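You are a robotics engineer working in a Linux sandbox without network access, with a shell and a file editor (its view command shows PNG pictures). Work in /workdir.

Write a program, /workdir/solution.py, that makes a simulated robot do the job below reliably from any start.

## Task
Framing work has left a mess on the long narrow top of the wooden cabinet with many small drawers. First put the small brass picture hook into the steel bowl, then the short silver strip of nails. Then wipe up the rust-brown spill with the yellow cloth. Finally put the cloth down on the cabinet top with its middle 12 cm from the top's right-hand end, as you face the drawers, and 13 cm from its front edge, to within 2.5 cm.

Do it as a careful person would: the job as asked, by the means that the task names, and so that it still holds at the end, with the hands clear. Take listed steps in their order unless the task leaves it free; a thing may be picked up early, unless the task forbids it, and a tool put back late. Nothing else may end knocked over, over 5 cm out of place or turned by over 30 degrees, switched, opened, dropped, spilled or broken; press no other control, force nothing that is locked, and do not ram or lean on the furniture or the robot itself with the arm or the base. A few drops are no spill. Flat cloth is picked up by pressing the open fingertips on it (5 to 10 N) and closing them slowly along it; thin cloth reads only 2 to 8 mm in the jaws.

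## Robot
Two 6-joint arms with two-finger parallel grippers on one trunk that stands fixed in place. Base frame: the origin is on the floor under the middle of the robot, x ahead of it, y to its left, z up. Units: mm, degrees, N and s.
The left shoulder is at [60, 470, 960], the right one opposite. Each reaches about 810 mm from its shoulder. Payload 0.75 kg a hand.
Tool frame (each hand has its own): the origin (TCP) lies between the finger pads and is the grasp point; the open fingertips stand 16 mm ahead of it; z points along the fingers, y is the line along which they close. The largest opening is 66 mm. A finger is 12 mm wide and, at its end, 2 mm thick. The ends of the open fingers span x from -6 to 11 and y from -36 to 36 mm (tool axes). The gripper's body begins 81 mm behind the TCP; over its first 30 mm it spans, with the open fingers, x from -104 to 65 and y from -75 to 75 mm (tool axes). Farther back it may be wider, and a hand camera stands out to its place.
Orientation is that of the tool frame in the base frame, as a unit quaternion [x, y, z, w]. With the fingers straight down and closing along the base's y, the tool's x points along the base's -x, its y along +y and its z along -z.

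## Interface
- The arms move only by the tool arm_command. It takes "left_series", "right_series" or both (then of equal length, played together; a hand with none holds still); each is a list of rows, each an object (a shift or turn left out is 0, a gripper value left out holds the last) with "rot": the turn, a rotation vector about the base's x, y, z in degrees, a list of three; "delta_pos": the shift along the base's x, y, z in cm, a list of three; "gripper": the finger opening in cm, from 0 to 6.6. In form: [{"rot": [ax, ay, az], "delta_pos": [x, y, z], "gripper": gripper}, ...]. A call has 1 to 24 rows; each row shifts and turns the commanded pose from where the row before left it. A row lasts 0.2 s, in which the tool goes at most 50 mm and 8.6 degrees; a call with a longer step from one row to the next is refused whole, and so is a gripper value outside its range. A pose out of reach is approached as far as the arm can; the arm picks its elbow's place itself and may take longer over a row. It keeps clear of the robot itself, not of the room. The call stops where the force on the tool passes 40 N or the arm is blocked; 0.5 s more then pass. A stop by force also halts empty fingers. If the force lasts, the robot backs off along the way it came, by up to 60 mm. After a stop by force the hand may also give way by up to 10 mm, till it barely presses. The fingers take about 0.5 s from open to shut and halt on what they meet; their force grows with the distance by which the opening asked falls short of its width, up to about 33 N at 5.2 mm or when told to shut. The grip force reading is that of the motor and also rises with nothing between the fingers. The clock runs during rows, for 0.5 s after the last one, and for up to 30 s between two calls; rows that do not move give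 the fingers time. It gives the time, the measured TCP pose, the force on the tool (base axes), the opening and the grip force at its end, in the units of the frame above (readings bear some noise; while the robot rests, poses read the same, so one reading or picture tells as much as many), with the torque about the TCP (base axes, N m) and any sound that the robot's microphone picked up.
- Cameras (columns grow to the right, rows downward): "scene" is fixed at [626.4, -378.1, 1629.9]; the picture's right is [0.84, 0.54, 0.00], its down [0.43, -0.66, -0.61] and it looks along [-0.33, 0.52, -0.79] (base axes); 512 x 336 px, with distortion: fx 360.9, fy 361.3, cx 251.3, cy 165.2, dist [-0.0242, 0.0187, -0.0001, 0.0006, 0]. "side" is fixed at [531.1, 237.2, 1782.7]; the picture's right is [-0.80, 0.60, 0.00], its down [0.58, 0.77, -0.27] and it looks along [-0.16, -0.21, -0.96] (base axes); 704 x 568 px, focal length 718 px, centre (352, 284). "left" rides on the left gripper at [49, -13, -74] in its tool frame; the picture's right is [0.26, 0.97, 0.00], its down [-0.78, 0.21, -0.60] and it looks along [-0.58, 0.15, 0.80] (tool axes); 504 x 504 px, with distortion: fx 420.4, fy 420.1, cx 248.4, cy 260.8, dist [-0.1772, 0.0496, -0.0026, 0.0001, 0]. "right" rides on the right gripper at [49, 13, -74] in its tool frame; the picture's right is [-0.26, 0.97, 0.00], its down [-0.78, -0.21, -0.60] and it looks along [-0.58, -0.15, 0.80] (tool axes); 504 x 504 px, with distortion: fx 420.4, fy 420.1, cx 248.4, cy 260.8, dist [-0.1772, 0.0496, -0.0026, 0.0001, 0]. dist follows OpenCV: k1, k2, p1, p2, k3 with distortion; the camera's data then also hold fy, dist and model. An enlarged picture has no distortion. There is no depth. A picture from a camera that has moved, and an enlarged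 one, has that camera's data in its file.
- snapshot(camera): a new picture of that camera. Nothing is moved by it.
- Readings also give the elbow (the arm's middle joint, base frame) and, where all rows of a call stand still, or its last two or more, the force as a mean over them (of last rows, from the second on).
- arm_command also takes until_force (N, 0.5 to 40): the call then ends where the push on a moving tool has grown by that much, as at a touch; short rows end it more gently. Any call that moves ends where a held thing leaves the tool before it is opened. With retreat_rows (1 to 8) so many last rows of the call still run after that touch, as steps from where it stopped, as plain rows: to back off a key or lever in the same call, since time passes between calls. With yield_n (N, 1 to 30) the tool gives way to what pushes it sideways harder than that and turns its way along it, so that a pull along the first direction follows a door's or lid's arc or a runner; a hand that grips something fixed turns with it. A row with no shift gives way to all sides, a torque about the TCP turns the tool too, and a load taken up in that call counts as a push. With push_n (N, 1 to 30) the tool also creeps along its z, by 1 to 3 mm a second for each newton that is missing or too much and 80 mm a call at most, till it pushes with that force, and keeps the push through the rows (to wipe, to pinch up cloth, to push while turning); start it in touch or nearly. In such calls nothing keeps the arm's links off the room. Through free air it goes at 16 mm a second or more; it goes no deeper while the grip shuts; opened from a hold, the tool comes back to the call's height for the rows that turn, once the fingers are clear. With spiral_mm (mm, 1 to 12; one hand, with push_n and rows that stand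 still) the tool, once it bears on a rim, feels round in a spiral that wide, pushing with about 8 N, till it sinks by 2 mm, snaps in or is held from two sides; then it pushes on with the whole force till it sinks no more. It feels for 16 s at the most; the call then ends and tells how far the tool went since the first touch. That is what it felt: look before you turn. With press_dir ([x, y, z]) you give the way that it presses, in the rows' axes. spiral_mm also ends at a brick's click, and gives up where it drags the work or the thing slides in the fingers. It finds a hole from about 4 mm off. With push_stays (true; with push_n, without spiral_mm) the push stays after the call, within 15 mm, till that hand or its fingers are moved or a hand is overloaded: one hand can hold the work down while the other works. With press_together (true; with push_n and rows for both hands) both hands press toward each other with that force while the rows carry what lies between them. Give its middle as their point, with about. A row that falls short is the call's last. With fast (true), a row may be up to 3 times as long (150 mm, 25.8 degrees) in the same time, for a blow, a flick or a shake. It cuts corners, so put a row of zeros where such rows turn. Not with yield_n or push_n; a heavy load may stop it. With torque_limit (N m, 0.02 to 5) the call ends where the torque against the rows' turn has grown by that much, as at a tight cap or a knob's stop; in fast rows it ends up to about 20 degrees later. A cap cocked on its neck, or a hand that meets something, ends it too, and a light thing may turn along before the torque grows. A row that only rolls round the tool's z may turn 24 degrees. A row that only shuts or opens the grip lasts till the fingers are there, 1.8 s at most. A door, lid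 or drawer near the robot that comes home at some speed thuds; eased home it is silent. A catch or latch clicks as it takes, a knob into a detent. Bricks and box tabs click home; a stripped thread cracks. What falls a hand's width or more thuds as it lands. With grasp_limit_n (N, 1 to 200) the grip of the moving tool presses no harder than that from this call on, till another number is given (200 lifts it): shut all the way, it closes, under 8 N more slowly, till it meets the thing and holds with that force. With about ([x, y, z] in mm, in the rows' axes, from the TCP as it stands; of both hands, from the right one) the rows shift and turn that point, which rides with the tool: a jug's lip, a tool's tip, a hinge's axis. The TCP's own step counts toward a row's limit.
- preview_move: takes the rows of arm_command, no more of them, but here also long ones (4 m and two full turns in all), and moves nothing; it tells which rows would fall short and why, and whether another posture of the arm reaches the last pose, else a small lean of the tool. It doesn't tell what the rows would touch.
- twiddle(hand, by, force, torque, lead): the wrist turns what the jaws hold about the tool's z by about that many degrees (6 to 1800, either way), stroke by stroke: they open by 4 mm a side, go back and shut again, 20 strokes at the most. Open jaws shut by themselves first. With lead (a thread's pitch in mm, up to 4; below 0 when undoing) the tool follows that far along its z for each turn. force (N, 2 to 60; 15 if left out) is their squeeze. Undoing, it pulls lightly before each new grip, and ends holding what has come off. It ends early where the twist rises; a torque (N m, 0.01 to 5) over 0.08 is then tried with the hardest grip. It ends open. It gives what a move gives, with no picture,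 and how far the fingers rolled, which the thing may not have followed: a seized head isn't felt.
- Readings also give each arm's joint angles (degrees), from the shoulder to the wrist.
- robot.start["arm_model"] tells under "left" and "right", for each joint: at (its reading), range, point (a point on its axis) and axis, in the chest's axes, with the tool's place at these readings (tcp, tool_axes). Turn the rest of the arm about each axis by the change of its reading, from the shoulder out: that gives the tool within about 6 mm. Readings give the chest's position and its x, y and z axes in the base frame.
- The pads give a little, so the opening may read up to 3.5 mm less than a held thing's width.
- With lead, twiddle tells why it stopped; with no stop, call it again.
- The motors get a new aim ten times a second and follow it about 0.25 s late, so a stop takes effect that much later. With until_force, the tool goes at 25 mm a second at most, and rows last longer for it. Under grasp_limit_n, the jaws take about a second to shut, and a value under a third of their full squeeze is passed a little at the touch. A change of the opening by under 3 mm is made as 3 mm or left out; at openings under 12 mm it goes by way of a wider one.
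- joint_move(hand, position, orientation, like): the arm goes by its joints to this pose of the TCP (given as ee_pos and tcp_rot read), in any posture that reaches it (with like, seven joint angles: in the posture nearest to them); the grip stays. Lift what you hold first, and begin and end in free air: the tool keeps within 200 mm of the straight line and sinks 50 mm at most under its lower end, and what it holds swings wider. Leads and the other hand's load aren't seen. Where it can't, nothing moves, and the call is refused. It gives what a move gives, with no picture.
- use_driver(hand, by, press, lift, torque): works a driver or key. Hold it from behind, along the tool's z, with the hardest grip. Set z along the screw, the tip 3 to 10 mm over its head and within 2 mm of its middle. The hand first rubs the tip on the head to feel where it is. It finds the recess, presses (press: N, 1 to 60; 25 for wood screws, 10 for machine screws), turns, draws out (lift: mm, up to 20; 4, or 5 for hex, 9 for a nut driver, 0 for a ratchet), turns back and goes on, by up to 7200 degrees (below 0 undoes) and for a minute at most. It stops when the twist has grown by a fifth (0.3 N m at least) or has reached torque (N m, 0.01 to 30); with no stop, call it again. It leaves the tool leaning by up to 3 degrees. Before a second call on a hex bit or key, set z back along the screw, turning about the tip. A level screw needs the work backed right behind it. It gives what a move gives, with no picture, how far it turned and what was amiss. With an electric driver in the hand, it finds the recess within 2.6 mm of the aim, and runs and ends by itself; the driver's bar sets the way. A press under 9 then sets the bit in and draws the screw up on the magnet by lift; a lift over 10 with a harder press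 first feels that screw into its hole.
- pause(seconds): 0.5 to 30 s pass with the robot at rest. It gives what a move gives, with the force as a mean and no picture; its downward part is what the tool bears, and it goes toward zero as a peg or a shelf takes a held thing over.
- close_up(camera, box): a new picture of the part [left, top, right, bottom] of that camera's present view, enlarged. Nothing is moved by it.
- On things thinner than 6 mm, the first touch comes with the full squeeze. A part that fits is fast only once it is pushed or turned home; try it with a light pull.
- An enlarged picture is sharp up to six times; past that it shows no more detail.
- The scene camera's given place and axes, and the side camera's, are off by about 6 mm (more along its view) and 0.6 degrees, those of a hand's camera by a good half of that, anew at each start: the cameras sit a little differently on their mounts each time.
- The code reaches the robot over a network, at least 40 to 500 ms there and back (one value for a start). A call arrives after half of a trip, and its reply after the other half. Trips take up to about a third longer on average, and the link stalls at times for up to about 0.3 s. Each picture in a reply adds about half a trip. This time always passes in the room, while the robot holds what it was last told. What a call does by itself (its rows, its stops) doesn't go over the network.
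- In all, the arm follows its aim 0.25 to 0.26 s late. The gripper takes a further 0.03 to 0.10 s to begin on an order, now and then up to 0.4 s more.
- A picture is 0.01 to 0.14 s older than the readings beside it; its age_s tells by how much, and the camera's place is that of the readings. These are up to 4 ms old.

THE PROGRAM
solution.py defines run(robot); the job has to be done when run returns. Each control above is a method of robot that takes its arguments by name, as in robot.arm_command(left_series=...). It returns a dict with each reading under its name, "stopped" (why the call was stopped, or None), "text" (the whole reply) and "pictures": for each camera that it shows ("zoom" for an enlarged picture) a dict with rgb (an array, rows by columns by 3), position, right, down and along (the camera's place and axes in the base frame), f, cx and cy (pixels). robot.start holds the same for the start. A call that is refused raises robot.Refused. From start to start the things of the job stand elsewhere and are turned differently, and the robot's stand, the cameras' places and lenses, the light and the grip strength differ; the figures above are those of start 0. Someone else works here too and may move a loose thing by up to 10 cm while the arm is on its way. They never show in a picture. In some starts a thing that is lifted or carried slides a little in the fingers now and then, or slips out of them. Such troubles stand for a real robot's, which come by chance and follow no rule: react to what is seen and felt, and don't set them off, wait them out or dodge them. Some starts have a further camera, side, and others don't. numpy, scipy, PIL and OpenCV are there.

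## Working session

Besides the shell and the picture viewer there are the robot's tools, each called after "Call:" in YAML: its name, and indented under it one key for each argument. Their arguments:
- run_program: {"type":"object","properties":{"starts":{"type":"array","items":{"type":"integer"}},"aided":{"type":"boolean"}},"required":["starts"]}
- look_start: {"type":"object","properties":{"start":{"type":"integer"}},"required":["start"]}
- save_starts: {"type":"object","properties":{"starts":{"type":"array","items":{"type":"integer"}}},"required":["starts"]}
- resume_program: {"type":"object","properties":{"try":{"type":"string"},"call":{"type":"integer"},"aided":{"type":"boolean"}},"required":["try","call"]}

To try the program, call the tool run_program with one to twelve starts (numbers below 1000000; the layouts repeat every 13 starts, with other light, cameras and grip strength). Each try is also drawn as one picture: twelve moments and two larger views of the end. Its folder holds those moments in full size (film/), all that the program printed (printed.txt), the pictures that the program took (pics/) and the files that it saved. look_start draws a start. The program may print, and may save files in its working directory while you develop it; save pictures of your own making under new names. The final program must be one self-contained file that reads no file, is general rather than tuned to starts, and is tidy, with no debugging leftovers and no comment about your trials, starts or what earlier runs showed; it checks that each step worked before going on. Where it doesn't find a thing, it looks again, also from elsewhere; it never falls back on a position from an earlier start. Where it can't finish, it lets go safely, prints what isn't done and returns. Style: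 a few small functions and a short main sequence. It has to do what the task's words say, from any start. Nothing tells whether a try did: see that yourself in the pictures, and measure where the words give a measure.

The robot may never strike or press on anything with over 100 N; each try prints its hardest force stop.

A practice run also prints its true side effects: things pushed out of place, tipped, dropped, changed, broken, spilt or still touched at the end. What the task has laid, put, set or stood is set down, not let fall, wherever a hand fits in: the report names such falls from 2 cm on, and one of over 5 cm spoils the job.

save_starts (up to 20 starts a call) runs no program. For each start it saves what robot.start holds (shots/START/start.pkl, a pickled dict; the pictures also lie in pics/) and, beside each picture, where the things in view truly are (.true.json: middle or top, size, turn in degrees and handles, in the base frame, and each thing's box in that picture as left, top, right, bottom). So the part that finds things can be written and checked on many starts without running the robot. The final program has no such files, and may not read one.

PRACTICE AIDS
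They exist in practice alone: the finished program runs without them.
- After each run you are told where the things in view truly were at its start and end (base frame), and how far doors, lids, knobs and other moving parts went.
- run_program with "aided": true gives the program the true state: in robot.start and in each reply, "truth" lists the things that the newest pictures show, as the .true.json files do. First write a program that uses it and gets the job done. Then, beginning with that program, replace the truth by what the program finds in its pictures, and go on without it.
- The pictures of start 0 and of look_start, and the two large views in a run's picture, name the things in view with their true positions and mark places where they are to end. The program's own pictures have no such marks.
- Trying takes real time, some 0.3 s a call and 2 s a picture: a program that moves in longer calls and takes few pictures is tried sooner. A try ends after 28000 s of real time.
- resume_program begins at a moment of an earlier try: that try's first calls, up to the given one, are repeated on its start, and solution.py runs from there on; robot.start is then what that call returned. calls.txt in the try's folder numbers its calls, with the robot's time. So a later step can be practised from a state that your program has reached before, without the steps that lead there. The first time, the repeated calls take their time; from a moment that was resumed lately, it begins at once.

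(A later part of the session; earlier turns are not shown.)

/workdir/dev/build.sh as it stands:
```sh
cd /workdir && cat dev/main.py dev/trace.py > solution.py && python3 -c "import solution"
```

Call:
run_program:
  starts: [100,101,102,103,104,105,106,107,108,109,110,111]

```text
start 100: the program ran to its end; ended at 182 s after 108 calls; force stops 0; side effects: none; picture: runs/025_start100/film.png
truly, at the start (base frame, mm): picture hook middle [431.0, 102.0, 865.0], turned 17.0 degrees; weighing bowl middle [587.0, 189.0, 888.0], turned 48.0 degrees; nail strip middle [444.0, 34.0, 863.0], turned -59.0 degrees; chamois cloth middle [543.0, -173.0, 859.0], its own corners [[465.0, -90.0, 864.0], [460.0, -246.0, 859.0], [617.0, -254.0, 860.0], [622.0, -97.0, 859.0]], 100% lying open; glaze library top top [540.0, 450.0, 858.0], turned -90.0 degrees; deep cream drawer middle [497.0, -103.0, 780.0], slid to 0.0 (shut 0.0, open 172.0); deep teal drawer middle [497.0, 55.0, 780.0], slid to 0.0 (shut 0.0, open 172.0); deep black drawer middle [497.0, 213.0, 780.0], slid to 0.0 (shut 0.0, open 172.0); deep grey drawer middle [497.0, -261.0, 780.0], slid to 0.0 (shut 0.0, open 172.0)
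truly, at the end (base frame, mm): picture hook middle [592.0, 213.0, 871.0], turned -27.0 degrees; weighing bowl middle [585.0, 194.0, 888.0], turned 45.0 degrees; nail strip middle [576.0, 188.0, 869.0], turned -28.0 degrees; chamois cloth middle [541.0, -233.0, 860.0], its own corners [[464.0, -150.0, 862.0], [459.0, -306.0, 859.0], [610.0, -315.0, 859.0], [620.0, -159.0, 859.0]], 100% lying open; glaze library top top [540.0, 450.0, 858.0], turned -90.0 degrees; deep teal drawer middle [497.0, 55.0, 780.0], slid to 0.0 (shut 0.0, open 172.0); deep black drawer middle [497.0, 213.0, 780.0], slid to 0.0 (shut 0.0, open 172.0); deep grey drawer middle [497.0, -261.0, 780.0], slid to 0.0 (shut 0.0, open 172.0); deep cream drawer middle [497.0, -103.0, 780.0], slid to 0.0 (shut 0.0, open 172.0)
truly, parts that move: deep cream drawer slides from 0 (shut) to 172 (open) mm: 0 at the start, 0 to 0 on the way, 0 at the end; deep teal drawer slides from 0 (shut) to 172 (open) mm: 0 at the start, 0 to 0 on the way, 0 at the end; deep black drawer slides from 0 (shut) to 172 (open) mm: 0 at the start, 0 to 0 on the way, 0 at the end; deep grey drawer slides from 0 (shut) to 172 (open) mm: 0 at the start, 0 to 0 on the way, 0 at the end; mid grey drawer slides from 0 (shut) to 172 (open) mm: 0 at the start, 0 to 0 on the way, 0 at the end; mid cream drawer slides from 0 (shut) to 172 (open) mm: 0 at the start, 0 to 0 on the way, 0 at the end; deep red drawer slides from 0 (shut) to 172 (open) mm: 0 at the start, 0 to 0 on the way, 0 at the end; mid teal drawer slides from 0 (shut) to 172 (open) mm: 0 at the start, 0 to 0 on the way, 0 at the end
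All done.

start 101: the program ran to its end; ended at 199 s after 107 calls; force stops 0; side effects: none; picture: runs/025_start101/film.png
truly, at the start (base frame, mm): picture hook middle [412.0, 87.0, 865.0], turned 5.0 degrees; weighing bowl middle [487.0, 209.0, 888.0], turned -18.0 degrees; nail strip middle [385.0, 16.0, 863.0], turned 99.0 degrees; chamois cloth middle [493.0, -173.0, 859.0], its own corners [[415.0, -90.0, 864.0], [410.0, -246.0, 859.0], [567.0, -254.0, 860.0], [572.0, -96.0, 859.0]], 100% lying open; glaze library top top [490.0, 450.0, 858.0], turned -90.0 degrees; deep cream drawer middle [447.0, -103.0, 780.0], slid to 0.0 (shut 0.0, open 172.0); deep teal drawer middle [447.0, 55.0, 780.0], slid to 0.0 (shut 0.0, open 172.0); deep black drawer middle [447.0, 213.0, 780.0], slid to 0.0 (shut 0.0, open 172.0); deep grey drawer middle [447.0, -261.0, 780.0], slid to 0.0 (shut 0.0, open 172.0); deep red drawer middle [447.0, 371.0, 780.0], slid to 0.0 (shut 0.0, open 172.0)
truly, at the end (base frame, mm): picture hook middle [497.0, 228.0, 871.0], turned -34.0 degrees; weighing bowl middle [491.0, 217.0, 888.0], turned -18.0 degrees; nail strip middle [482.0, 208.0, 869.0], turned 147.0 degrees; chamois cloth middle [488.0, -239.0, 861.0], its own corners [[411.0, -163.0, 861.0], [404.0, -308.0, 869.0], [557.0, -321.0, 859.0], [567.0, -164.0, 859.0]], 97% lying open; glaze library top top [490.0, 450.0, 858.0], turned -90.0 degrees; deep teal drawer middle [447.0, 55.0, 780.0], slid to 0.0 (shut 0.0, open 172.0); deep black drawer middle [447.0, 213.0, 780.0], slid to 0.0 (shut 0.0, open 172.0); deep grey drawer middle [447.0, -261.0, 780.0], slid to 0.0 (shut 0.0, open 172.0); deep cream drawer middle [447.0, -103.0, 780.0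], slid to 0.0 (shut 0.0, open 172.0); deep red drawer middle [447.0, 371.0, 780.0], slid to 0.0 (shut 0.0, open 172.0); mid teal drawer middle [447.0, 55.0, 687.0], slid to 0.0 (shut 0.0, open 172.0)
truly, parts that move: deep cream drawer slides from 0 (shut) to 172 (open) mm: 0 at the start, 0 to 0 on the way, 0 at the end; deep teal drawer slides from 0 (shut) to 172 (open) mm: 0 at the start, 0 to 0 on the way, 0 at the end; deep black drawer slides from 0 (shut) to 172 (open) mm: 0 at the start, 0 to 0 on the way, 0 at the end; deep grey drawer slides from 0 (shut) to 172 (open) mm: 0 at the start, 0 to 0 on the way, 0 at the end; deep red drawer slides from 0 (shut) to 172 (open) mm: 0 at the start, 0 to 0 on the way, 0 at the end; mid grey drawer slides from 0 (shut) to 172 (open) mm: 0 at the start, 0 to 0 on the way, 0 at the end; mid cream drawer slides from 0 (shut) to 172 (open) mm: 0 at the start, 0 to 0 on the way, 0 at the end; soft grey drawer slides from 0 (shut) to 172 (open) mm: 0 at the start, 0 to 0 on the way, 0 at the end
All done.

start 102: the program ran to its end; ended at 170 s after 111 calls; force stops 0; side effects: none; picture: runs/025_start102/film.png
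truly, at the start (base frame, mm): picture hook middle [451.0, 78.0, 865.0], turned 65.0 degrees; weighing bowl middle [433.0, 255.0, 888.0], turned -166.0 degrees; nail strip middle [386.0, 107.0, 863.0], turned -125.0 degrees; chamois cloth middle [493.0, -173.0, 859.0], its own corners [[415.0, -90.0, 864.0], [410.0, -246.0, 859.0], [567.0, -254.0, 860.0], [572.0, -97.0, 859.0]], 100% lying open; glaze library top top [490.0, 450.0, 858.0], turned -90.0 degrees; deep cream drawer middle [447.0, -103.0, 780.0], slid to 0.0 (shut 0.0, open 172.0); deep teal drawer middle [447.0, 55.0, 780.0], slid to 0.0 (shut 0.0, open 172.0); deep black drawer middle [447.0, 213.0, 780.0], slid to 0.0 (shut 0.0, open 172.0); deep grey drawer middle [447.0, -261.0, 780.0], slid to 0.0 (shut 0.0, open 172.0)
truly, at the end (base frame, mm): picture hook middle [433.0, 273.0, 871.0], turned 152.0 degrees; weighing bowl middle [428.0, 260.0, 888.0], turned -169.0 degrees; nail strip middle [420.0, 253.0, 869.0], turned -30.0 degrees; chamois cloth middle [488.0, -234.0, 861.0], its own corners [[407.0, -155.0, 862.0], [408.0, -309.0, 859.0], [563.0, -312.0, 859.0], [563.0, -156.0, 859.0]], 100% lying open; glaze library top top [490.0, 450.0, 858.0], turned -90.0 degrees; deep teal drawer middle [447.0, 55.0, 780.0], slid to 0.0 (shut 0.0, open 172.0); deep black drawer middle [447.0, 213.0, 780.0], slid to 0.0 (shut 0.0, open 172.0); deep grey drawer middle [447.0, -261.0, 780.0], slid to 0.0 (shut 0.0, open 172.0); deep cream drawer middle [447.0, -103.0, 780.0], slid to 0.0 (shut 0.0, open 172.0); deep red drawer middle [447.0, 371.0, 780.0], slid to 0.0 (shut 0.0, open 172.0); mid teal drawer middle [447.0, 55.0, 687.0], slid to 0.0 (shut 0.0, open 172.0)
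truly, parts that move: deep cream drawer slides from 0 (shut) to 172 (open) mm: 0 at the start, 0 to 0 on the way, 0 at the end; deep teal drawer slides from 0 (shut) to 172 (open) mm: 0 at the start, 0 to 0 on the way, 0 at the end; deep black drawer slides from 0 (shut) to 172 (open) mm: 0 at the start, 0 to 0 on the way, 0 at the end; deep grey drawer slides from 0 (shut) to 172 (open) mm: 0 at the start, 0 to 0 on the way, 0 at the end; mid grey drawer slides from 0 (shut) to 172 (open) mm: 0 at the start, 0 to 0 on the way, 0 at the end; mid cream drawer slides from 0 (shut) to 172 (open) mm: 0 at the start, 0 to 0 on the way, 0 at the end; soft grey drawer slides from 0 (shut) to 172 (open) mm: 0 at the start, 0 to 0 on the way, 0 at the end; mid teal drawer slides from 0 (shut) to 172 (open) mm: 0 at the start, 0 to 0 on the way, 0 at the end
All done.

start 103: the program ran to its end; ended at 189 s after 118 calls; force stops 0; side effects: none; picture: runs/025_start103/film.png
truly, at the start (base frame, mm): picture hook middle [425.0, -36.0, 865.0], turned 146.0 degrees; weighing bowl middle [416.0, 211.0, 888.0], turned -179.0 degrees; nail strip middle [400.0, 25.0, 863.0], turned 17.0 degrees; chamois cloth middle [493.0, -173.0, 859.0], its own corners [[415.0, -90.0, 864.0], [410.0, -246.0, 859.0], [567.0, -254.0, 860.0], [572.0, -97.0, 859.0]], 100% lying open; deep teal drawer middle [447.0, 55.0, 780.0], slid to 0.0 (shut 0.0, open 172.0); deep cream drawer middle [447.0, -103.0, 780.0], slid to 0.0 (shut 0.0, open 172.0); deep black drawer middle [447.0, 213.0, 780.0], slid to 0.0 (shut 0.0, open 172.0); deep grey drawer middle [447.0, -261.0, 780.0], slid to 0.0 (shut 0.0, open 172.0); mid teal drawer middle [447.0, 55.0, 687.0],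 slid to 0.0 (shut 0.0, open 172.0)
truly, at the end (base frame, mm): picture hook middle [422.0, 228.0, 871.0], turned 140.0 degrees; weighing bowl middle [416.0, 215.0, 888.0], turned 178.0 degrees; nail strip middle [409.0, 212.0, 869.0], turned -37.0 degrees; chamois cloth middle [491.0, -242.0, 862.0], its own corners [[414.0, -165.0, 861.0], [410.0, -312.0, 872.0], [559.0, -323.0, 859.0], [569.0, -166.0, 859.0]], 98% lying open; deep teal drawer middle [447.0, 55.0, 780.0], slid to 0.0 (shut 0.0, open 172.0); deep black drawer middle [447.0, 213.0, 780.0], slid to 0.0 (shut 0.0, open 172.0); deep grey drawer middle [447.0, -261.0, 780.0], slid to 0.0 (shut 0.0, open 172.0); deep cream drawer middle [447.0, -103.0, 780.0], slid to 0.0 (shut 0.0, open 172.0); deep red drawer middle [447.0, 371.0, 780.0], slid to 0.0 (shut 0.0, open 172.0)
truly, parts that move: deep teal drawer slides from 0 (shut) to 172 (open) mm: 0 at the start, 0 to 0 on the way, 0 at the end; deep cream drawer slides from 0 (shut) to 172 (open) mm: 0 at the start, 0 to 0 on the way, 0 at the end; deep black drawer slides from 0 (shut) to 172 (open) mm: 0 at the start, 0 to 0 on the way, 0 at the end; deep grey drawer slides from 0 (shut) to 172 (open) mm: 0 at the start, 0 to 0 on the way, 0 at the end; mid teal drawer slides from 0 (shut) to 172 (open) mm: 0 at the start, 0 to 0 on the way, 0 at the end; mid grey drawer slides from 0 (shut) to 172 (open) mm: 0 at the start, 0 to 0 on the way, 0 at the end; mid cream drawer slides from 0 (shut) to 172 (open) mm: 0 at the start, 0 to 0 on the way, 0 at the end; soft grey drawer slides from 0 (shut) to 172 (open) mm: 0 at the start, 0 to 0 on the way, 0 at the end
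All done.

start 104: the program ran to its end; ended at 182 s after 114 calls; force stops 0; side effects: none; picture: runs/025_start104/film.png
truly, at the start (base frame, mm): picture hook middle [386.0, 118.0, 865.0], turned -131.0 degrees; weighing bowl middle [523.0, 264.0, 888.0], turned -70.0 degrees; nail strip middle [441.0, 110.0, 863.0], turned 78.0 degrees; chamois cloth middle [493.0, -123.0, 859.0], its own corners [[415.0, -40.0, 864.0], [410.0, -196.0, 859.0], [567.0, -204.0, 860.0], [572.0, -47.0, 859.0]], 100% lying open; glaze library top top [490.0, 500.0, 858.0], turned -90.0 degrees; deep teal drawer middle [447.0, 105.0, 780.0], slid to 0.0 (shut 0.0, open 172.0); deep cream drawer middle [447.0, -53.0, 780.0], slid to 0.0 (shut 0.0, open 172.0); deep black drawer middle [447.0, 263.0, 780.0], slid to 0.0 (shut 0.0, open 172.0); deep grey drawer middle [447.0, -211.0, 780.0], slid to 0.0 (shut 0.0, open 172.0); deep red drawer middle [447.0, 421.0, 780.0], slid to 0.0 (shut 0.0, open 172.0); mid teal drawer middle [447.0, 105.0, 687.0], slid to 0.0 (shut 0.0, open 172.0); mid cream drawer middle [447.0, -53.0, 687.0], slid to 0.0 (shut 0.0, open 172.0)
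truly, at the end (base frame, mm): picture hook middle [525.0, 277.0, 871.0], turned -24.0 degrees; weighing bowl middle [521.0, 262.0, 888.0], turned -70.0 degrees; nail strip middle [514.0, 254.0, 869.0], turned 156.0 degrees; chamois cloth middle [493.0, -189.0, 862.0], its own corners [[412.0, -118.0, 862.0], [412.0, -262.0, 864.0], [565.0, -267.0, 859.0], [568.0, -110.0, 859.0]], 96% lying open; glaze library top top [490.0, 500.0, 858.0], turned -90.0 degrees; deep teal drawer middle [447.0, 105.0, 780.0], slid to 0.0 (shut 0.0, open 172.0); deep grey drawer middle [447.0, -211.0, 780.0], slid to 0.0 (shut 0.0, open 172.0); deep black drawer middle [447.0, 263.0, 780.0], slid to 0.0 (shut 0.0, open 172.0); deep cream drawer middle [447.0, -53.0, 780.0], slid to 0.0 (shut 0.0, open 172.0); mid teal drawer middle [447.0, 105.0, 687.0], slid to 0.0 (shut 0.0, open 172.0)
truly, parts that move: deep teal drawer slides from 0 (shut) to 172 (open) mm: 0 at the start, 0 to 0 on the way, 0 at the end; deep cream drawer slides from 0 (shut) to 172 (open) mm: 0 at the start, 0 to 0 on the way, 0 at the end; deep black drawer slides from 0 (shut) to 172 (open) mm: 0 at the start, 0 to 0 on the way, 0 at the end; deep grey drawer slides from 0 (shut) to 172 (open) mm: 0 at the start, 0 to 0 on the way, 0 at the end; deep red drawer slides from 0 (shut) to 172 (open) mm: 0 at the start, 0 to 0 on the way, 0 at the end; mid teal drawer slides from 0 (shut) to 172 (open) mm: 0 at the start, 0 to 0 on the way, 0 at the end; mid cream drawer slides from 0 (shut) to 172 (open) mm: 0 at the start, 0 to 0 on the way, 0 at the end; mid grey drawer slides from 0 (shut) to 172 (open) mm: 0 at the start, 0 to 0 on the way, 0 at the end
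All done.

start 105: the program ran to its end; ended at 279 s after 153 calls; force stops 0; side effects: none; picture: runs/025_start105/film.png
truly, at the start (base frame, mm): picture hook middle [473.0, 122.0, 865.0], turned 140.0 degrees; weighing bowl middle [577.0, 275.0, 888.0], turned 91.0 degrees; nail strip middle [423.0, 54.0, 863.0], turned -111.0 degrees; chamois cloth middle [543.0, -123.0, 859.0], its own corners [[465.0, -40.0, 864.0], [460.0, -196.0, 859.0], [617.0, -204.0, 860.0], [622.0, -46.0, 859.0]], 100% lying open; glaze library top top [540.0, 500.0, 858.0], turned -90.0 degrees; deep teal drawer middle [497.0, 105.0, 780.0], slid to 0.0 (shut 0.0, open 172.0); deep black drawer middle [497.0, 263.0, 780.0], slid to 0.0 (shut 0.0, open 172.0); deep cream drawer middle [497.0, -53.0, 780.0], slid to 0.0 (shut 0.0, open 172.0); deep grey drawer middle [497.0, -211.0, 780.0], slid to 0.0 (shut 0.0, open 172.0)
truly, at the end (base frame, mm): picture hook middle [564.0, 289.0, 871.0], turned 155.0 degrees; weighing bowl middle [562.0, 271.0, 888.0], turned 93.0 degrees; nail strip middle [561.0, 267.0, 869.0], turned -22.0 degrees; chamois cloth middle [541.0, -183.0, 862.0], its own corners [[458.0, -113.0, 861.0], [466.0, -257.0, 876.0], [615.0, -261.0, 859.0], [615.0, -104.0, 859.0]], 97% lying open; glaze library top top [540.0, 500.0, 858.0], turned -90.0 degrees; deep grey drawer middle [497.0, -211.0, 780.0], slid to 0.0 (shut 0.0, open 172.0); deep teal drawer middle [497.0, 105.0, 780.0], slid to 0.0 (shut 0.0, open 172.0); deep cream drawer middle [497.0, -53.0, 780.0], slid to 0.0 (shut 0.0, open 172.0); deep black drawer middle [497.0, 263.0, 780.0], slid to 0.0 (shut 0.0, open 172.0)
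truly, parts that move: deep teal drawer slides from 0 (shut) to 172 (open) mm: 0 at the start, 0 to 0 on the way, 0 at the end; deep black drawer slides from 0 (shut) to 172 (open) mm: 0 at the start, 0 to 0 on the way, 0 at the end; deep cream drawer slides from 0 (shut) to 172 (open) mm: 0 at the start, 0 to 0 on the way, 0 at the end; deep grey drawer slides from 0 (shut) to 172 (open) mm: 0 at the start, 0 to 0 on the way, 0 at the end; mid grey drawer slides from 0 (shut) to 172 (open) mm: 0 at the start, 0 to 0 on the way, 0 at the end; mid cream drawer slides from 0 (shut) to 172 (open) mm: 0 at the start, 0 to 0 on the way, 0 at the end; mid teal drawer slides from 0 (shut) to 172 (open) mm: 0 at the start, 0 to 0 on the way, 0 at the end; mid black drawer slides from 0 (shut) to 172 (open) mm: 0 at the start, 0 to 0 on the way, 0 at the end
All done.

start 106: the program ran to its end; ended at 190 s after 127 calls; force stops 0; side effects: none; picture: runs/025_start106/film.png
truly, at the start (base frame, mm): picture hook middle [417.0, 108.0, 865.0], turned 178.0 degrees; weighing bowl middle [431.0, 312.0, 888.0], turned 93.0 degrees; nail strip middle [460.0, 9.0, 863.0], turned -180.0 degrees; chamois cloth middle [493.0, -123.0, 859.0], its own corners [[415.0, -40.0, 864.0], [410.0, -196.0, 859.0], [567.0, -204.0, 860.0], [572.0, -47.0, 859.0]], 100% lying open; glaze library top top [490.0, 500.0, 858.0], turned -90.0 degrees; deep teal drawer middle [447.0, 105.0, 780.0], slid to 0.0 (shut 0.0, open 172.0); deep cream drawer middle [447.0, -53.0, 780.0], slid to 0.0 (shut 0.0, open 172.0); deep grey drawer middle [447.0, -211.0, 780.0], slid to 0.0 (shut 0.0, open 172.0); deep black drawer middle [447.0, 263.0, 780.0], slid to 0.0 (shut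 0.0, open 172.0)
truly, at the end (base frame, mm): picture hook middle [431.0, 323.0, 871.0], turned 156.0 degrees; weighing bowl middle [430.0, 311.0, 888.0], turned 93.0 degrees; nail strip middle [432.0, 299.0, 869.0], turned 156.0 degrees; chamois cloth middle [481.0, -194.0, 862.0], its own corners [[416.0, -109.0, 861.0], [390.0, -253.0, 865.0], [537.0, -282.0, 859.0], [568.0, -129.0, 859.0]], 96% lying open; glaze library top top [490.0, 500.0, 858.0], turned -90.0 degrees; deep teal drawer middle [447.0, 105.0, 780.0], slid to 0.0 (shut 0.0, open 172.0); deep grey drawer middle [447.0, -211.0, 780.0], slid to 0.0 (shut 0.0, open 172.0); deep black drawer middle [447.0, 263.0, 780.0], slid to 0.0 (shut 0.0, open 172.0); deep cream drawer middle [447.0, -53.0, 780.0], slid to 0.0 (shut 0.0, open 172.0); mid teal drawer middle [447.0, 105.0, 687.0], slid to 0.0 (shut 0.0, open 172.0)
truly, parts that move: deep teal drawer slides from 0 (shut) to 172 (open) mm: 0 at the start, 0 to 0 on the way, 0 at the end; deep cream drawer slides from 0 (shut) to 172 (open) mm: 0 at the start, 0 to 0 on the way, 0 at the end; deep grey drawer slides from 0 (shut) to 172 (open) mm: 0 at the start, 0 to 0 on the way, 0 at the end; deep black drawer slides from 0 (shut) to 172 (open) mm: 0 at the start, 0 to 0 on the way, 0 at the end; mid grey drawer slides from 0 (shut) to 172 (open) mm: 0 at the start, 0 to 0 on the way, 0 at the end; mid cream drawer slides from 0 (shut) to 172 (open) mm: 0 at the start, 0 to 0 on the way, 0 at the end; mid teal drawer slides from 0 (shut) to 172 (open) mm: 0 at the start, 0 to 0 on the way, 0 at the end; mid black drawer slides from 0 (shut) to 172 (open) mm: 0 at the start, 0 to 0 on the way, 0 at the end
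All done.

start 107: the program ran to its end; ended at 162 s after 109 calls; force stops 0; side effects: none; picture: runs/025_start107/film.png
truly, at the start (base frame, mm): picture hook middle [465.0, 173.0, 865.0], turned 0.0 degrees; weighing bowl middle [476.0, 282.0, 888.0], turned -44.0 degrees; nail strip middle [481.0, 12.0, 863.0], turned -57.0 degrees; chamois cloth middle [543.0, -123.0, 859.0], its own corners [[465.0, -40.0, 864.0], [460.0, -196.0, 859.0], [617.0, -204.0, 860.0], [622.0, -46.0, 859.0]], 100% lying open; glaze library top top [540.0, 500.0, 858.0], turned -90.0 degrees; deep teal drawer middle [497.0, 105.0, 780.0], slid to 0.0 (shut 0.0, open 172.0); deep black drawer middle [497.0, 263.0, 780.0], slid to 0.0 (shut 0.0, open 172.0); deep cream drawer middle [497.0, -53.0, 780.0], slid to 0.0 (shut 0.0, open 172.0); deep grey drawer middle [497.0, -211.0, 780.0], slid to 0.0 (shut 0.0, open 172.0); deep red drawer middle [497.0, 421.0, 780.0], slid to 0.0 (shut 0.0, open 172.0)
truly, at the end (base frame, mm): picture hook middle [479.0, 297.0, 871.0], turned -25.0 degrees; weighing bowl middle [474.0, 285.0, 888.0], turned -43.0 degrees; nail strip middle [467.0, 277.0, 869.0], turned -25.0 degrees; chamois cloth middle [541.0, -192.0, 863.0], its own corners [[479.0, -104.0, 863.0], [453.0, -258.0, 859.0], [609.0, -274.0, 860.0], [615.0, -119.0, 873.0]], 96% lying open; glaze library top top [540.0, 500.0, 858.0], turned -90.0 degrees; deep teal drawer middle [497.0, 105.0, 780.0], slid to 0.0 (shut 0.0, open 172.0); deep grey drawer middle [497.0, -211.0, 780.0], slid to 0.0 (shut 0.0, open 172.0); deep black drawer middle [497.0, 263.0, 780.0], slid to 0.0 (shut 0.0, open 172.0); deep cream drawer middle [497.0, -53.0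, 780.0], slid to 0.0 (shut 0.0, open 172.0)
truly, parts that move: deep teal drawer slides from 0 (shut) to 172 (open) mm: 0 at the start, 0 to 0 on the way, 0 at the end; deep black drawer slides from 0 (shut) to 172 (open) mm: 0 at the start, 0 to 0 on the way, 0 at the end; deep cream drawer slides from 0 (shut) to 172 (open) mm: 0 at the start, 0 to 0 on the way, 0 at the end; deep grey drawer slides from 0 (shut) to 172 (open) mm: 0 at the start, 0 to 0 on the way, 0 at the end; deep red drawer slides from 0 (shut) to 172 (open) mm: 0 at the start, 0 to 0 on the way, 0 at the end; mid grey drawer slides from 0 (shut) to 172 (open) mm: 0 at the start, 0 to 0 on the way, 0 at the end; mid cream drawer slides from 0 (shut) to 172 (open) mm: 0 at the start, 0 to 0 on the way, 0 at the end; mid teal drawer slides from 0 (shut) to 172 (open) mm: 0 at the start, 0 to 0 on the way, 0 at the end
All done.

start 108: the program ran to its end; ended at 176 s after 114 calls; force stops 0; side effects: none; picture: runs/025_start108/film.png
truly, at the start (base frame, mm): picture hook middle [435.0, 77.0, 865.0], turned 149.0 degrees; weighing bowl middle [469.0, 208.0, 888.0], turned -136.0 degrees; nail strip middle [403.0, 9.0, 863.0], turned -156.0 degrees; chamois cloth middle [493.0, -173.0, 859.0], its own corners [[415.0, -90.0, 864.0], [410.0, -246.0, 859.0], [567.0, -254.0, 860.0], [572.0, -97.0, 859.0]], 100% lying open; glaze library top top [490.0, 450.0, 858.0], turned -90.0 degrees; deep cream drawer middle [447.0, -103.0, 780.0], slid to 0.0 (shut 0.0, open 172.0); deep teal drawer middle [447.0, 55.0, 780.0], slid to 0.0 (shut 0.0, open 172.0); deep black drawer middle [447.0, 213.0, 780.0], slid to 0.0 (shut 0.0, open 172.0); deep grey drawer middle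 [447.0, -261.0, 780.0], slid to 0.0 (shut 0.0, open 172.0)
truly, at the end (base frame, mm): picture hook middle [470.0, 221.0, 871.0], turned 148.0 degrees; weighing bowl middle [468.0, 207.0, 888.0], turned -136.0 degrees; nail strip middle [458.0, 201.0, 869.0], turned 148.0 degrees; chamois cloth middle [486.0, -236.0, 862.0], its own corners [[423.0, -147.0, 861.0], [394.0, -296.0, 859.0], [539.0, -326.0, 860.0], [573.0, -173.0, 860.0]], 98% lying open; glaze library top top [490.0, 450.0, 858.0], turned -90.0 degrees; deep teal drawer middle [447.0, 55.0, 780.0], slid to 0.0 (shut 0.0, open 172.0); deep black drawer middle [447.0, 213.0, 780.0], slid to 0.0 (shut 0.0, open 172.0); deep grey drawer middle [447.0, -261.0, 780.0], slid to 0.0 (shut 0.0, open 172.0); deep cream drawer middle [447.0, -103.0, 780.0], slid to 0.0 (shut 0.0, open 172.0); deep red drawer middle [447.0, 371.0, 780.0], slid to 0.0 (shut 0.0, open 172.0)
truly, parts that move: deep cream drawer slides from 0 (shut) to 172 (open) mm: 0 at the start, 0 to 0 on the way, 0 at the end; deep teal drawer slides from 0 (shut) to 172 (open) mm: 0 at the start, 0 to 0 on the way, 0 at the end; deep black drawer slides from 0 (shut) to 172 (open) mm: 0 at the start, 0 to 0 on the way, 0 at the end; deep grey drawer slides from 0 (shut) to 172 (open) mm: 0 at the start, 0 to 0 on the way, 0 at the end; mid grey drawer slides from 0 (shut) to 172 (open) mm: 0 at the start, 0 to 0 on the way, 0 at the end; mid cream drawer slides from 0 (shut) to 172 (open) mm: 0 at the start, 0 to 0 on the way, 0 at the end; soft grey drawer slides from 0 (shut) to 172 (open) mm: 0 at the start, 0 to 0 on the way, 0 at the end; deep red drawer slides from 0 (shut) to 172 (open) mm: 0 at the start, 0 to 0 on the way, 0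 at the end
All done.

start 109: the program ran to its end; ended at 208 s after 111 calls; force stops 0; side effects: none; picture: runs/025_start109/film.png
truly, at the start (base frame, mm): picture hook middle [380.0, 231.0, 865.0], turned 40.0 degrees; weighing bowl middle [533.0, 204.0, 888.0], turned -17.0 degrees; nail strip middle [386.0, -9.0, 863.0], turned 50.0 degrees; chamois cloth middle [493.0, -123.0, 859.0], its own corners [[415.0, -40.0, 864.0], [410.0, -196.0, 859.0], [567.0, -204.0, 860.0], [572.0, -47.0, 859.0]], 100% lying open; glaze library top top [490.0, 500.0, 858.0], turned -90.0 degrees; deep cream drawer middle [447.0, -53.0, 780.0], slid to 0.0 (shut 0.0, open 172.0); deep black drawer middle [447.0, 263.0, 780.0], slid to 0.0 (shut 0.0, open 172.0); deep teal drawer middle [447.0, 105.0, 780.0], slid to 0.0 (shut 0.0, open 172.0); deep grey drawer middle [447.0, -211.0, 780.0], slid to 0.0 (shut 0.0, open 172.0); deep red drawer middle [447.0, 421.0, 780.0], slid to 0.0 (shut 0.0, open 172.0)
truly, at the end (base frame, mm): picture hook middle [536.0, 224.0, 871.0], turned -28.0 degrees; weighing bowl middle [536.0, 209.0, 888.0], turned -16.0 degrees; nail strip middle [531.0, 200.0, 869.0], turned 151.0 degrees; chamois cloth middle [489.0, -188.0, 862.0], its own corners [[411.0, -113.0, 861.0], [409.0, -259.0, 870.0], [559.0, -268.0, 859.0], [567.0, -111.0, 859.0]], 98% lying open; glaze library top top [490.0, 500.0, 858.0], turned -90.0 degrees; deep teal drawer middle [447.0, 105.0, 780.0], slid to 0.0 (shut 0.0, open 172.0); deep black drawer middle [447.0, 263.0, 780.0], slid to 0.0 (shut 0.0, open 172.0); deep cream drawer middle [447.0, -53.0, 780.0], slid to 0.0 (shut 0.0, open 172.0); deep grey drawer middle [447.0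, -211.0, 780.0], slid to 0.0 (shut 0.0, open 172.0); mid teal drawer middle [447.0, 105.0, 687.0], slid to 0.0 (shut 0.0, open 172.0)
truly, parts that move: deep cream drawer slides from 0 (shut) to 172 (open) mm: 0 at the start, 0 to 0 on the way, 0 at the end; deep black drawer slides from 0 (shut) to 172 (open) mm: 0 at the start, 0 to 0 on the way, 0 at the end; deep teal drawer slides from 0 (shut) to 172 (open) mm: 0 at the start, 0 to 0 on the way, 0 at the end; deep grey drawer slides from 0 (shut) to 172 (open) mm: 0 at the start, 0 to 0 on the way, 0 at the end; deep red drawer slides from 0 (shut) to 172 (open) mm: 0 at the start, 0 to 0 on the way, 0 at the end; mid grey drawer slides from 0 (shut) to 172 (open) mm: 0 at the start, 0 to 0 on the way, 0 at the end; mid cream drawer slides from 0 (shut) to 172 (open) mm: 0 at the start, 0 to 0 on the way, 0 at the end; mid teal drawer slides from 0 (shut) to 172 (open) mm: 0 at the start, 0 to 0 on the way, 0 at the end
All done.

start 110: the program ran to its end; ended at 247 s after 124 calls; force stops 0; side effects: none; picture: runs/025_start110/film.png
truly, at the start (base frame, mm): picture hook middle [427.0, 187.0, 865.0], turned 27.0 degrees; weighing bowl middle [559.0, 206.0, 888.0], turned 121.0 degrees; nail strip middle [452.0, -72.0, 863.0], turned -22.0 degrees; chamois cloth middle [543.0, -173.0, 859.0], its own corners [[465.0, -90.0, 864.0], [460.0, -246.0, 859.0], [617.0, -254.0, 860.0], [622.0, -96.0, 859.0]], 100% lying open; glaze library top top [540.0, 450.0, 858.0], turned -90.0 degrees; deep cream drawer middle [497.0, -103.0, 780.0], slid to 0.0 (shut 0.0, open 172.0); deep teal drawer middle [497.0, 55.0, 780.0], slid to 0.0 (shut 0.0, open 172.0); deep black drawer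 middle [497.0, 213.0, 780.0], slid to 0.0 (shut 0.0, open 172.0); deep grey drawer middle [497.0, -261.0, 780.0], slid to 0.0 (shut 0.0, open 172.0)
truly, at the end (base frame, mm): picture hook middle [553.0, 219.0, 871.0], turned -24.0 degrees; weighing bowl middle [551.0, 201.0, 888.0], turned 123.0 degrees; nail strip middle [543.0, 199.0, 869.0], turned -29.0 degrees; chamois cloth middle [542.0, -243.0, 860.0], its own corners [[475.0, -155.0, 862.0], [452.0, -307.0, 859.0], [607.0, -330.0, 860.0], [626.0, -174.0, 859.0]], 100% lying open; glaze library top top [540.0, 450.0, 858.0], turned -90.0 degrees; deep teal drawer middle [497.0, 55.0, 780.0], slid to 0.0 (shut 0.0, open 172.0); deep black drawer middle [497.0, 213.0, 780.0], slid to 0.0 (shut 0.0, open 172.0); deep grey drawer middle [497.0, -261.0, 780.0], slid to 0.0 (shut 0.0, open 172.0); deep cream drawer middle [497.0, -103.0, 780.0], slid to 0.0 (shut 0.0, open 172.0)
truly, parts that move: deep cream drawer slides from 0 (shut) to 172 (open) mm: 0 at the start, 0 to 0 on the way, 0 at the end; deep teal drawer slides from 0 (shut) to 172 (open) mm: 0 at the start, 0 to 0 on the way, 0 at the end; deep black drawer slides from 0 (shut) to 172 (open) mm: 0 at the start, 0 to 0 on the way, 0 at the end; deep grey drawer slides from 0 (shut) to 172 (open) mm: 0 at the start, 0 to 0 on the way, 0 at the end; mid grey drawer slides from 0 (shut) to 172 (open) mm: 0 at the start, 0 to 0 on the way, 0 at the end; mid cream drawer slides from 0 (shut) to 172 (open) mm: 0 at the start, 0 to 0 on the way, 0 at the end; mid teal drawer slides from 0 (shut) to 172 (open) mm: 0 at the start, 0 to 0 on the way, 0 at the end; mid black drawer slides from 0 (shut) to 172 (open) mm: 0 at the start, 0 to 0 on the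 way, 0 at the end
All done.

start 111: the program ran to its end; ended at 205 s after 120 calls; force stops 0; side effects: none; picture: runs/025_start111/film.png
truly, at the start (base frame, mm): picture hook middle [394.0, 68.0, 865.0], turned -129.0 degrees; weighing bowl middle [442.0, 223.0, 888.0], turned -142.0 degrees; nail strip middle [444.0, -68.0, 863.0], turned -5.0 degrees; chamois cloth middle [493.0, -173.0, 859.0], its own corners [[415.0, -90.0, 864.0], [410.0, -246.0, 859.0], [567.0, -254.0, 860.0], [572.0, -97.0, 859.0]], 100% lying open; glaze library top top [490.0, 450.0, 858.0], turned -90.0 degrees; deep teal drawer middle [447.0, 55.0, 780.0], slid to 0.0 (shut 0.0, open 172.0); deep cream drawer middle [447.0, -103.0, 780.0], slid to 0.0 (shut 0.0, open 172.0); deep black drawer middle [447.0, 213.0, 780.0], slid to 0.0 (shut 0.0, open 172.0); deep grey drawer middle [447.0, -261.0, 780.0], slid to 0.0 (shut 0.0, open 172.0); mid teal drawer middle [447.0, 55.0, 687.0], slid to 0.0 (shut 0.0, open 172.0)
truly, at the end (base frame, mm): picture hook middle [447.0, 236.0, 871.0], turned -33.0 degrees; weighing bowl middle [440.0, 223.0, 888.0], turned -141.0 degrees; nail strip middle [445.0, 211.0, 869.0], turned -34.0 degrees; chamois cloth middle [489.0, -243.0, 862.0], its own corners [[430.0, -151.0, 863.0], [397.0, -303.0, 859.0], [551.0, -330.0, 859.0], [570.0, -175.0, 868.0]], 97% lying open; glaze library top top [490.0, 450.0, 858.0], turned -90.0 degrees; deep teal drawer middle [447.0, 55.0, 780.0], slid to 0.0 (shut 0.0, open 172.0); deep black drawer middle [447.0, 213.0, 780.0], slid to 0.0 (shut 0.0, open 172.0); deep grey drawer middle [447.0, -261.0, 780.0], slid to 0.0 (shut 0.0, open 172.0); deep cream drawer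 middle [447.0, -103.0, 780.0], slid to 0.0 (shut 0.0, open 172.0); deep red drawer middle [447.0, 371.0, 780.0], slid to 0.0 (shut 0.0, open 172.0); mid teal drawer middle [447.0, 55.0, 687.0], slid to 0.0 (shut 0.0, open 172.0)
truly, parts that move: deep teal drawer slides from 0 (shut) to 172 (open) mm: 0 at the start, 0 to 0 on the way, 0 at the end; deep cream drawer slides from 0 (shut) to 172 (open) mm: 0 at the start, 0 to 0 on the way, 0 at the end; deep black drawer slides from 0 (shut) to 172 (open) mm: 0 at the start, 0 to 0 on the way, 0 at the end; deep grey drawer slides from 0 (shut) to 172 (open) mm: 0 at the start, 0 to 0 on the way, 0 at the end; mid teal drawer slides from 0 (shut) to 172 (open) mm: 0 at the start, 0 to 0 on the way, 0 at the end; mid grey drawer slides from 0 (shut) to 172 (open) mm: 0 at the start, 0 to 0 on the way, 0 at the end; mid cream drawer slides from 0 (shut) to 172 (open) mm: 0 at the start, 0 to 0 on the way, 0 at the end; soft grey drawer slides from 0 (shut) to 172 (open) mm: 0 at the start, 0 to 0 on the way, 0 at the end
All done.
```

```bash
cd /workdir && ls runs/025_start105 runs/025_start105/film runs/025_start105/pics | head -80; head -c 1500 runs/025_start105/calls.txt; cat > dev/ends.py <<'E'
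import sys,glob,cv2,numpy as np
ims=[]
for d in sorted(glob.glob(f'/workdir/runs/{sys.argv[1]}_start*'),key=lambda d:int(d.split('start')[1])):
    im=cv2.imread(d+'/film.png')[600:1000,15:625].copy()
    im=cv2.resize(im,(488,320),interpolation=cv2.INTER_AREA)
    cv2.putText(im,d.split('start')[1],(5,22),0,0.8,(255,255,255),2); ims.append(im)
while len(ims)%3: ims.append(0*ims[0])
cv2.imwrite('/workdir/v/a.png',np.vstack([np.hstack(ims[i:i+3]) for i in range(0,len(ims),3)]))
E
python3 dev/ends.py 025
```

```text
runs/025_start105:
calls.txt
film
film.png
pics
printed.txt
solution.py

runs/025_start105/film:
00_0s.png
01_18s.png
02_32s.png
03_50s.png
04_68s.png
05_80s.png
06_96s.png
07_133s.png
08_178s.png
09_210s.png
10_236s.png
11_279s.png

runs/025_start105/pics:
000_left.json
000_left.png
000_right.json
000_right.png
000_scene.json
000_scene.png
000_side.json
000_side.png
003_right.json
003_right.png
007_right.json
007_right.png
009_right.json
009_right.png
011_right.json
011_right.png
014_right.json
014_right.png
017_left.json
017_left.png
021_left.json
021_left.png
023_left.json
023_left.png
025_left.json
025_left.png
028_left.json
028_left.png
029_left.json
029_left.png
031_left.json
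031_left.png
033_left.json
033_left.png
038_left.json
038_left.png
044_left.json
044_left.png
053_left.json
053_left.png
066_left.json
066_left.png
069_left.json
069_left.png
074_left.json
074_left.png
082_left.json
082_left.png
092_left.json
092_left.png
103_left.json
103_left.png
109_left.json
109_left.png
119_left.json
119_left.png
125_left.json
1 1.4 s arm_command
2 2.8 s arm_command
3 2.9 s snapshot
4 4.8 s arm_command
5 6.3 s arm_command
6 6.4 s snapshot
7 8.3 s arm_command
8 8.4 s snapshot
9 10.2 s arm_command
10 10.4 s snapshot
11 11.5 s arm_command
12 11.6 s snapshot
13 12.8 s arm_command
14 14.6 s arm_command
15 14.7 s snapshot
16 16.2 s arm_command
17 18.0 s arm_command
18 18.1 s snapshot
19 20.1 s arm_command
20 20.2 s snapshot
21 21.9 s arm_command
22 21.9 s snapshot
23 23.8 s arm_command
24 24.0 s snapshot
25 25.0 s snapshot
26 26.8 s arm_command
27 26.9 s snapshot
28 28.6 s arm_command
29 28.7 s snapshot
30 31.7 s arm_command
31 32.9 s arm_command
32 34.6 s arm_command
33 34.7 s snapshot
34 36.5 s arm_command
35 37.3 s arm_command
36 39.5 s arm_command
37 41.7 s arm_command
38 41.8 s snapshot
39 44.7 s arm_command
40 45.5 s arm_command
41 46.5 s arm_command
42 47.3 s arm_command
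43 48.5 s arm_command
44 50.3 s arm_command
45 50.4 s snapshot
46 51.7 s arm_command
47 52.7 s arm_command
48 54.3 s arm_command
49 56.5 s arm_command
50 58.7 s arm_command
51 59.8 s arm_command
52 61.2 s arm_command
53 62.0 s arm_command
54 63.4 s arm_command
55 64.4 s arm_command
56 64.5 s snapshot
57 68.5 s arm_command
58 68.6 s snapshot
59 73.3 s arm_command
60 74.4 s arm_command
61 77.4 s arm_command
62 77.5 s snapshot
63 79.5 s arm_command
64 80.4 s arm_command
65 82.6 s arm_command
66 84.8 s arm_command
67 87.0 s arm_command
68 87.0 s snapshot
69 89.2 s arm_command
70 89.9 s arm_command
71 90.7 s arm_command
72 91.7 s arm_c
```

View /workdir/v/a.png

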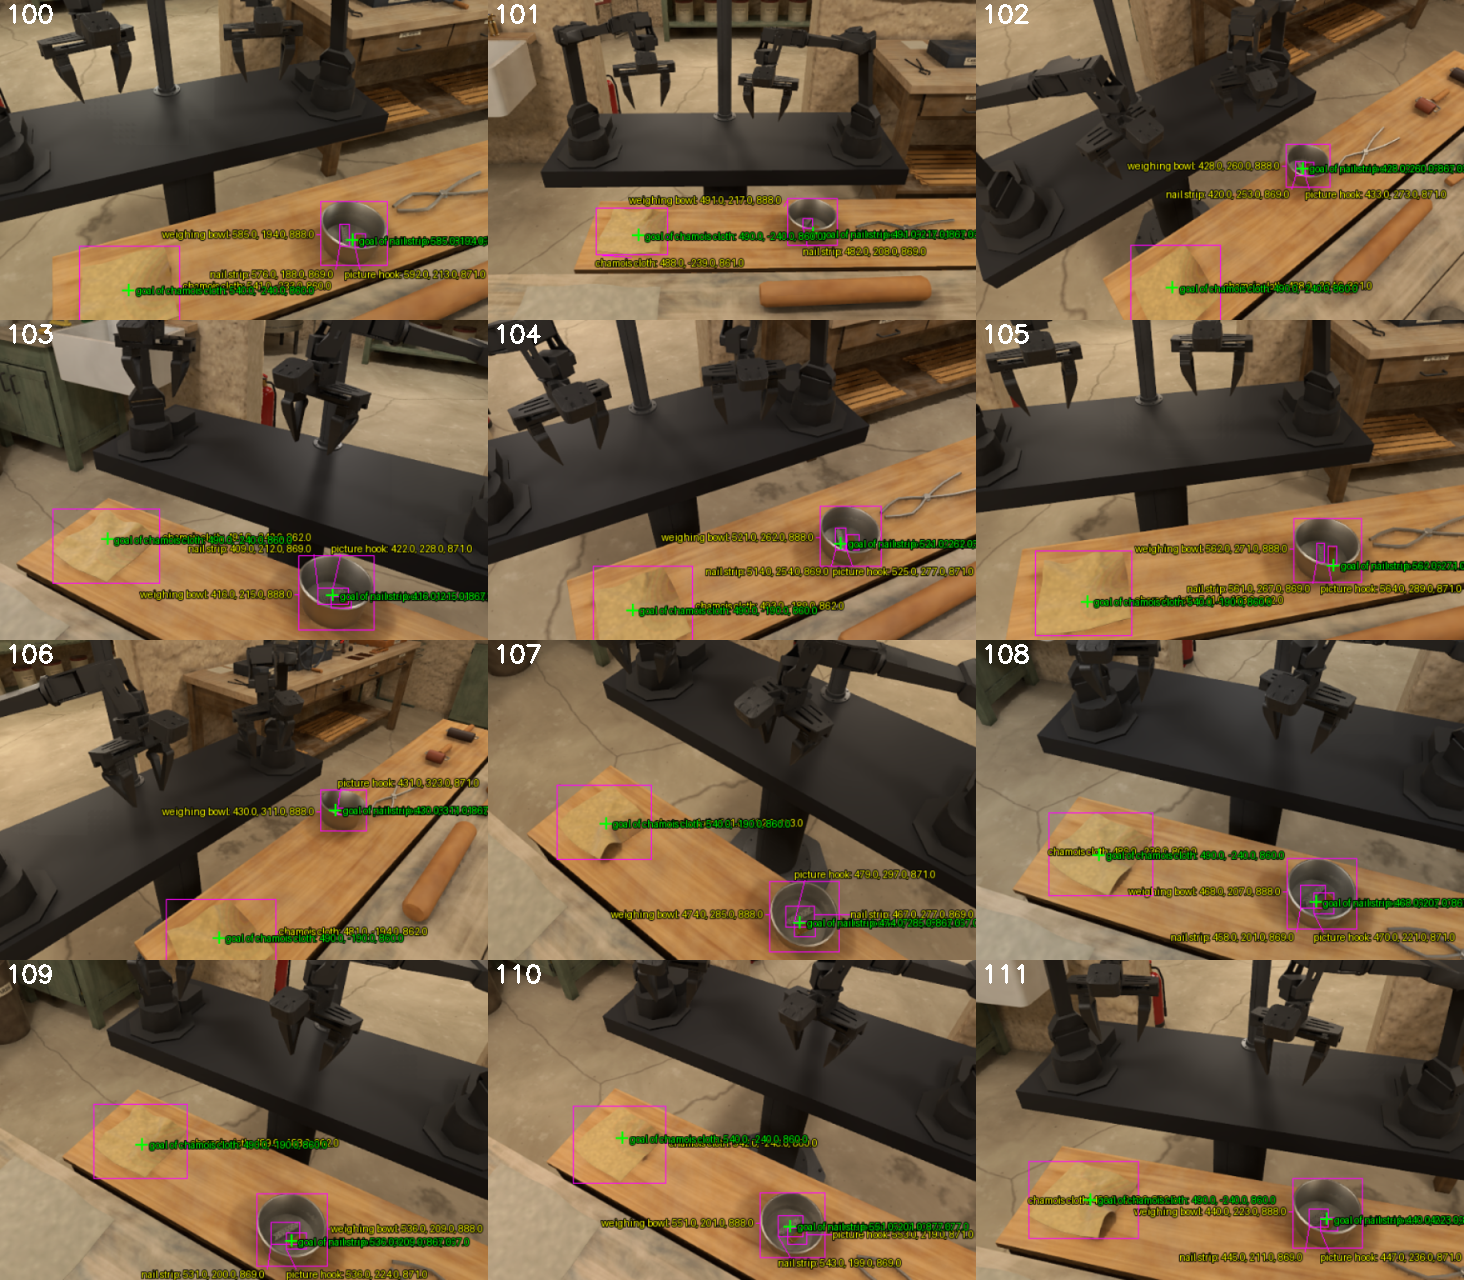

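View /workdir/runs/025_start105/film.png

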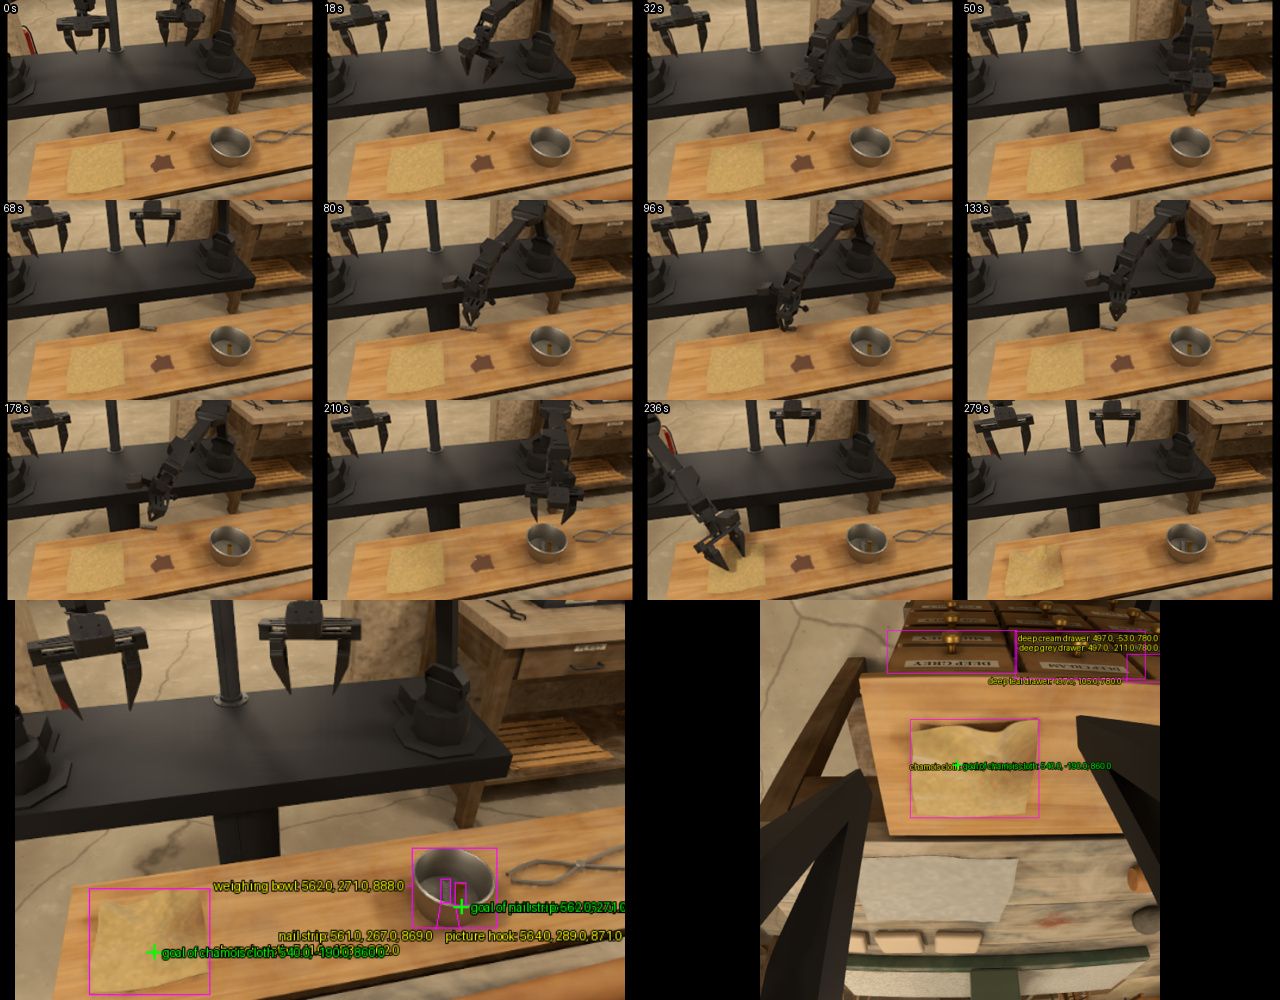

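```bash
cd /workdir && sh dev/build.sh
```

```text
(no output)
```

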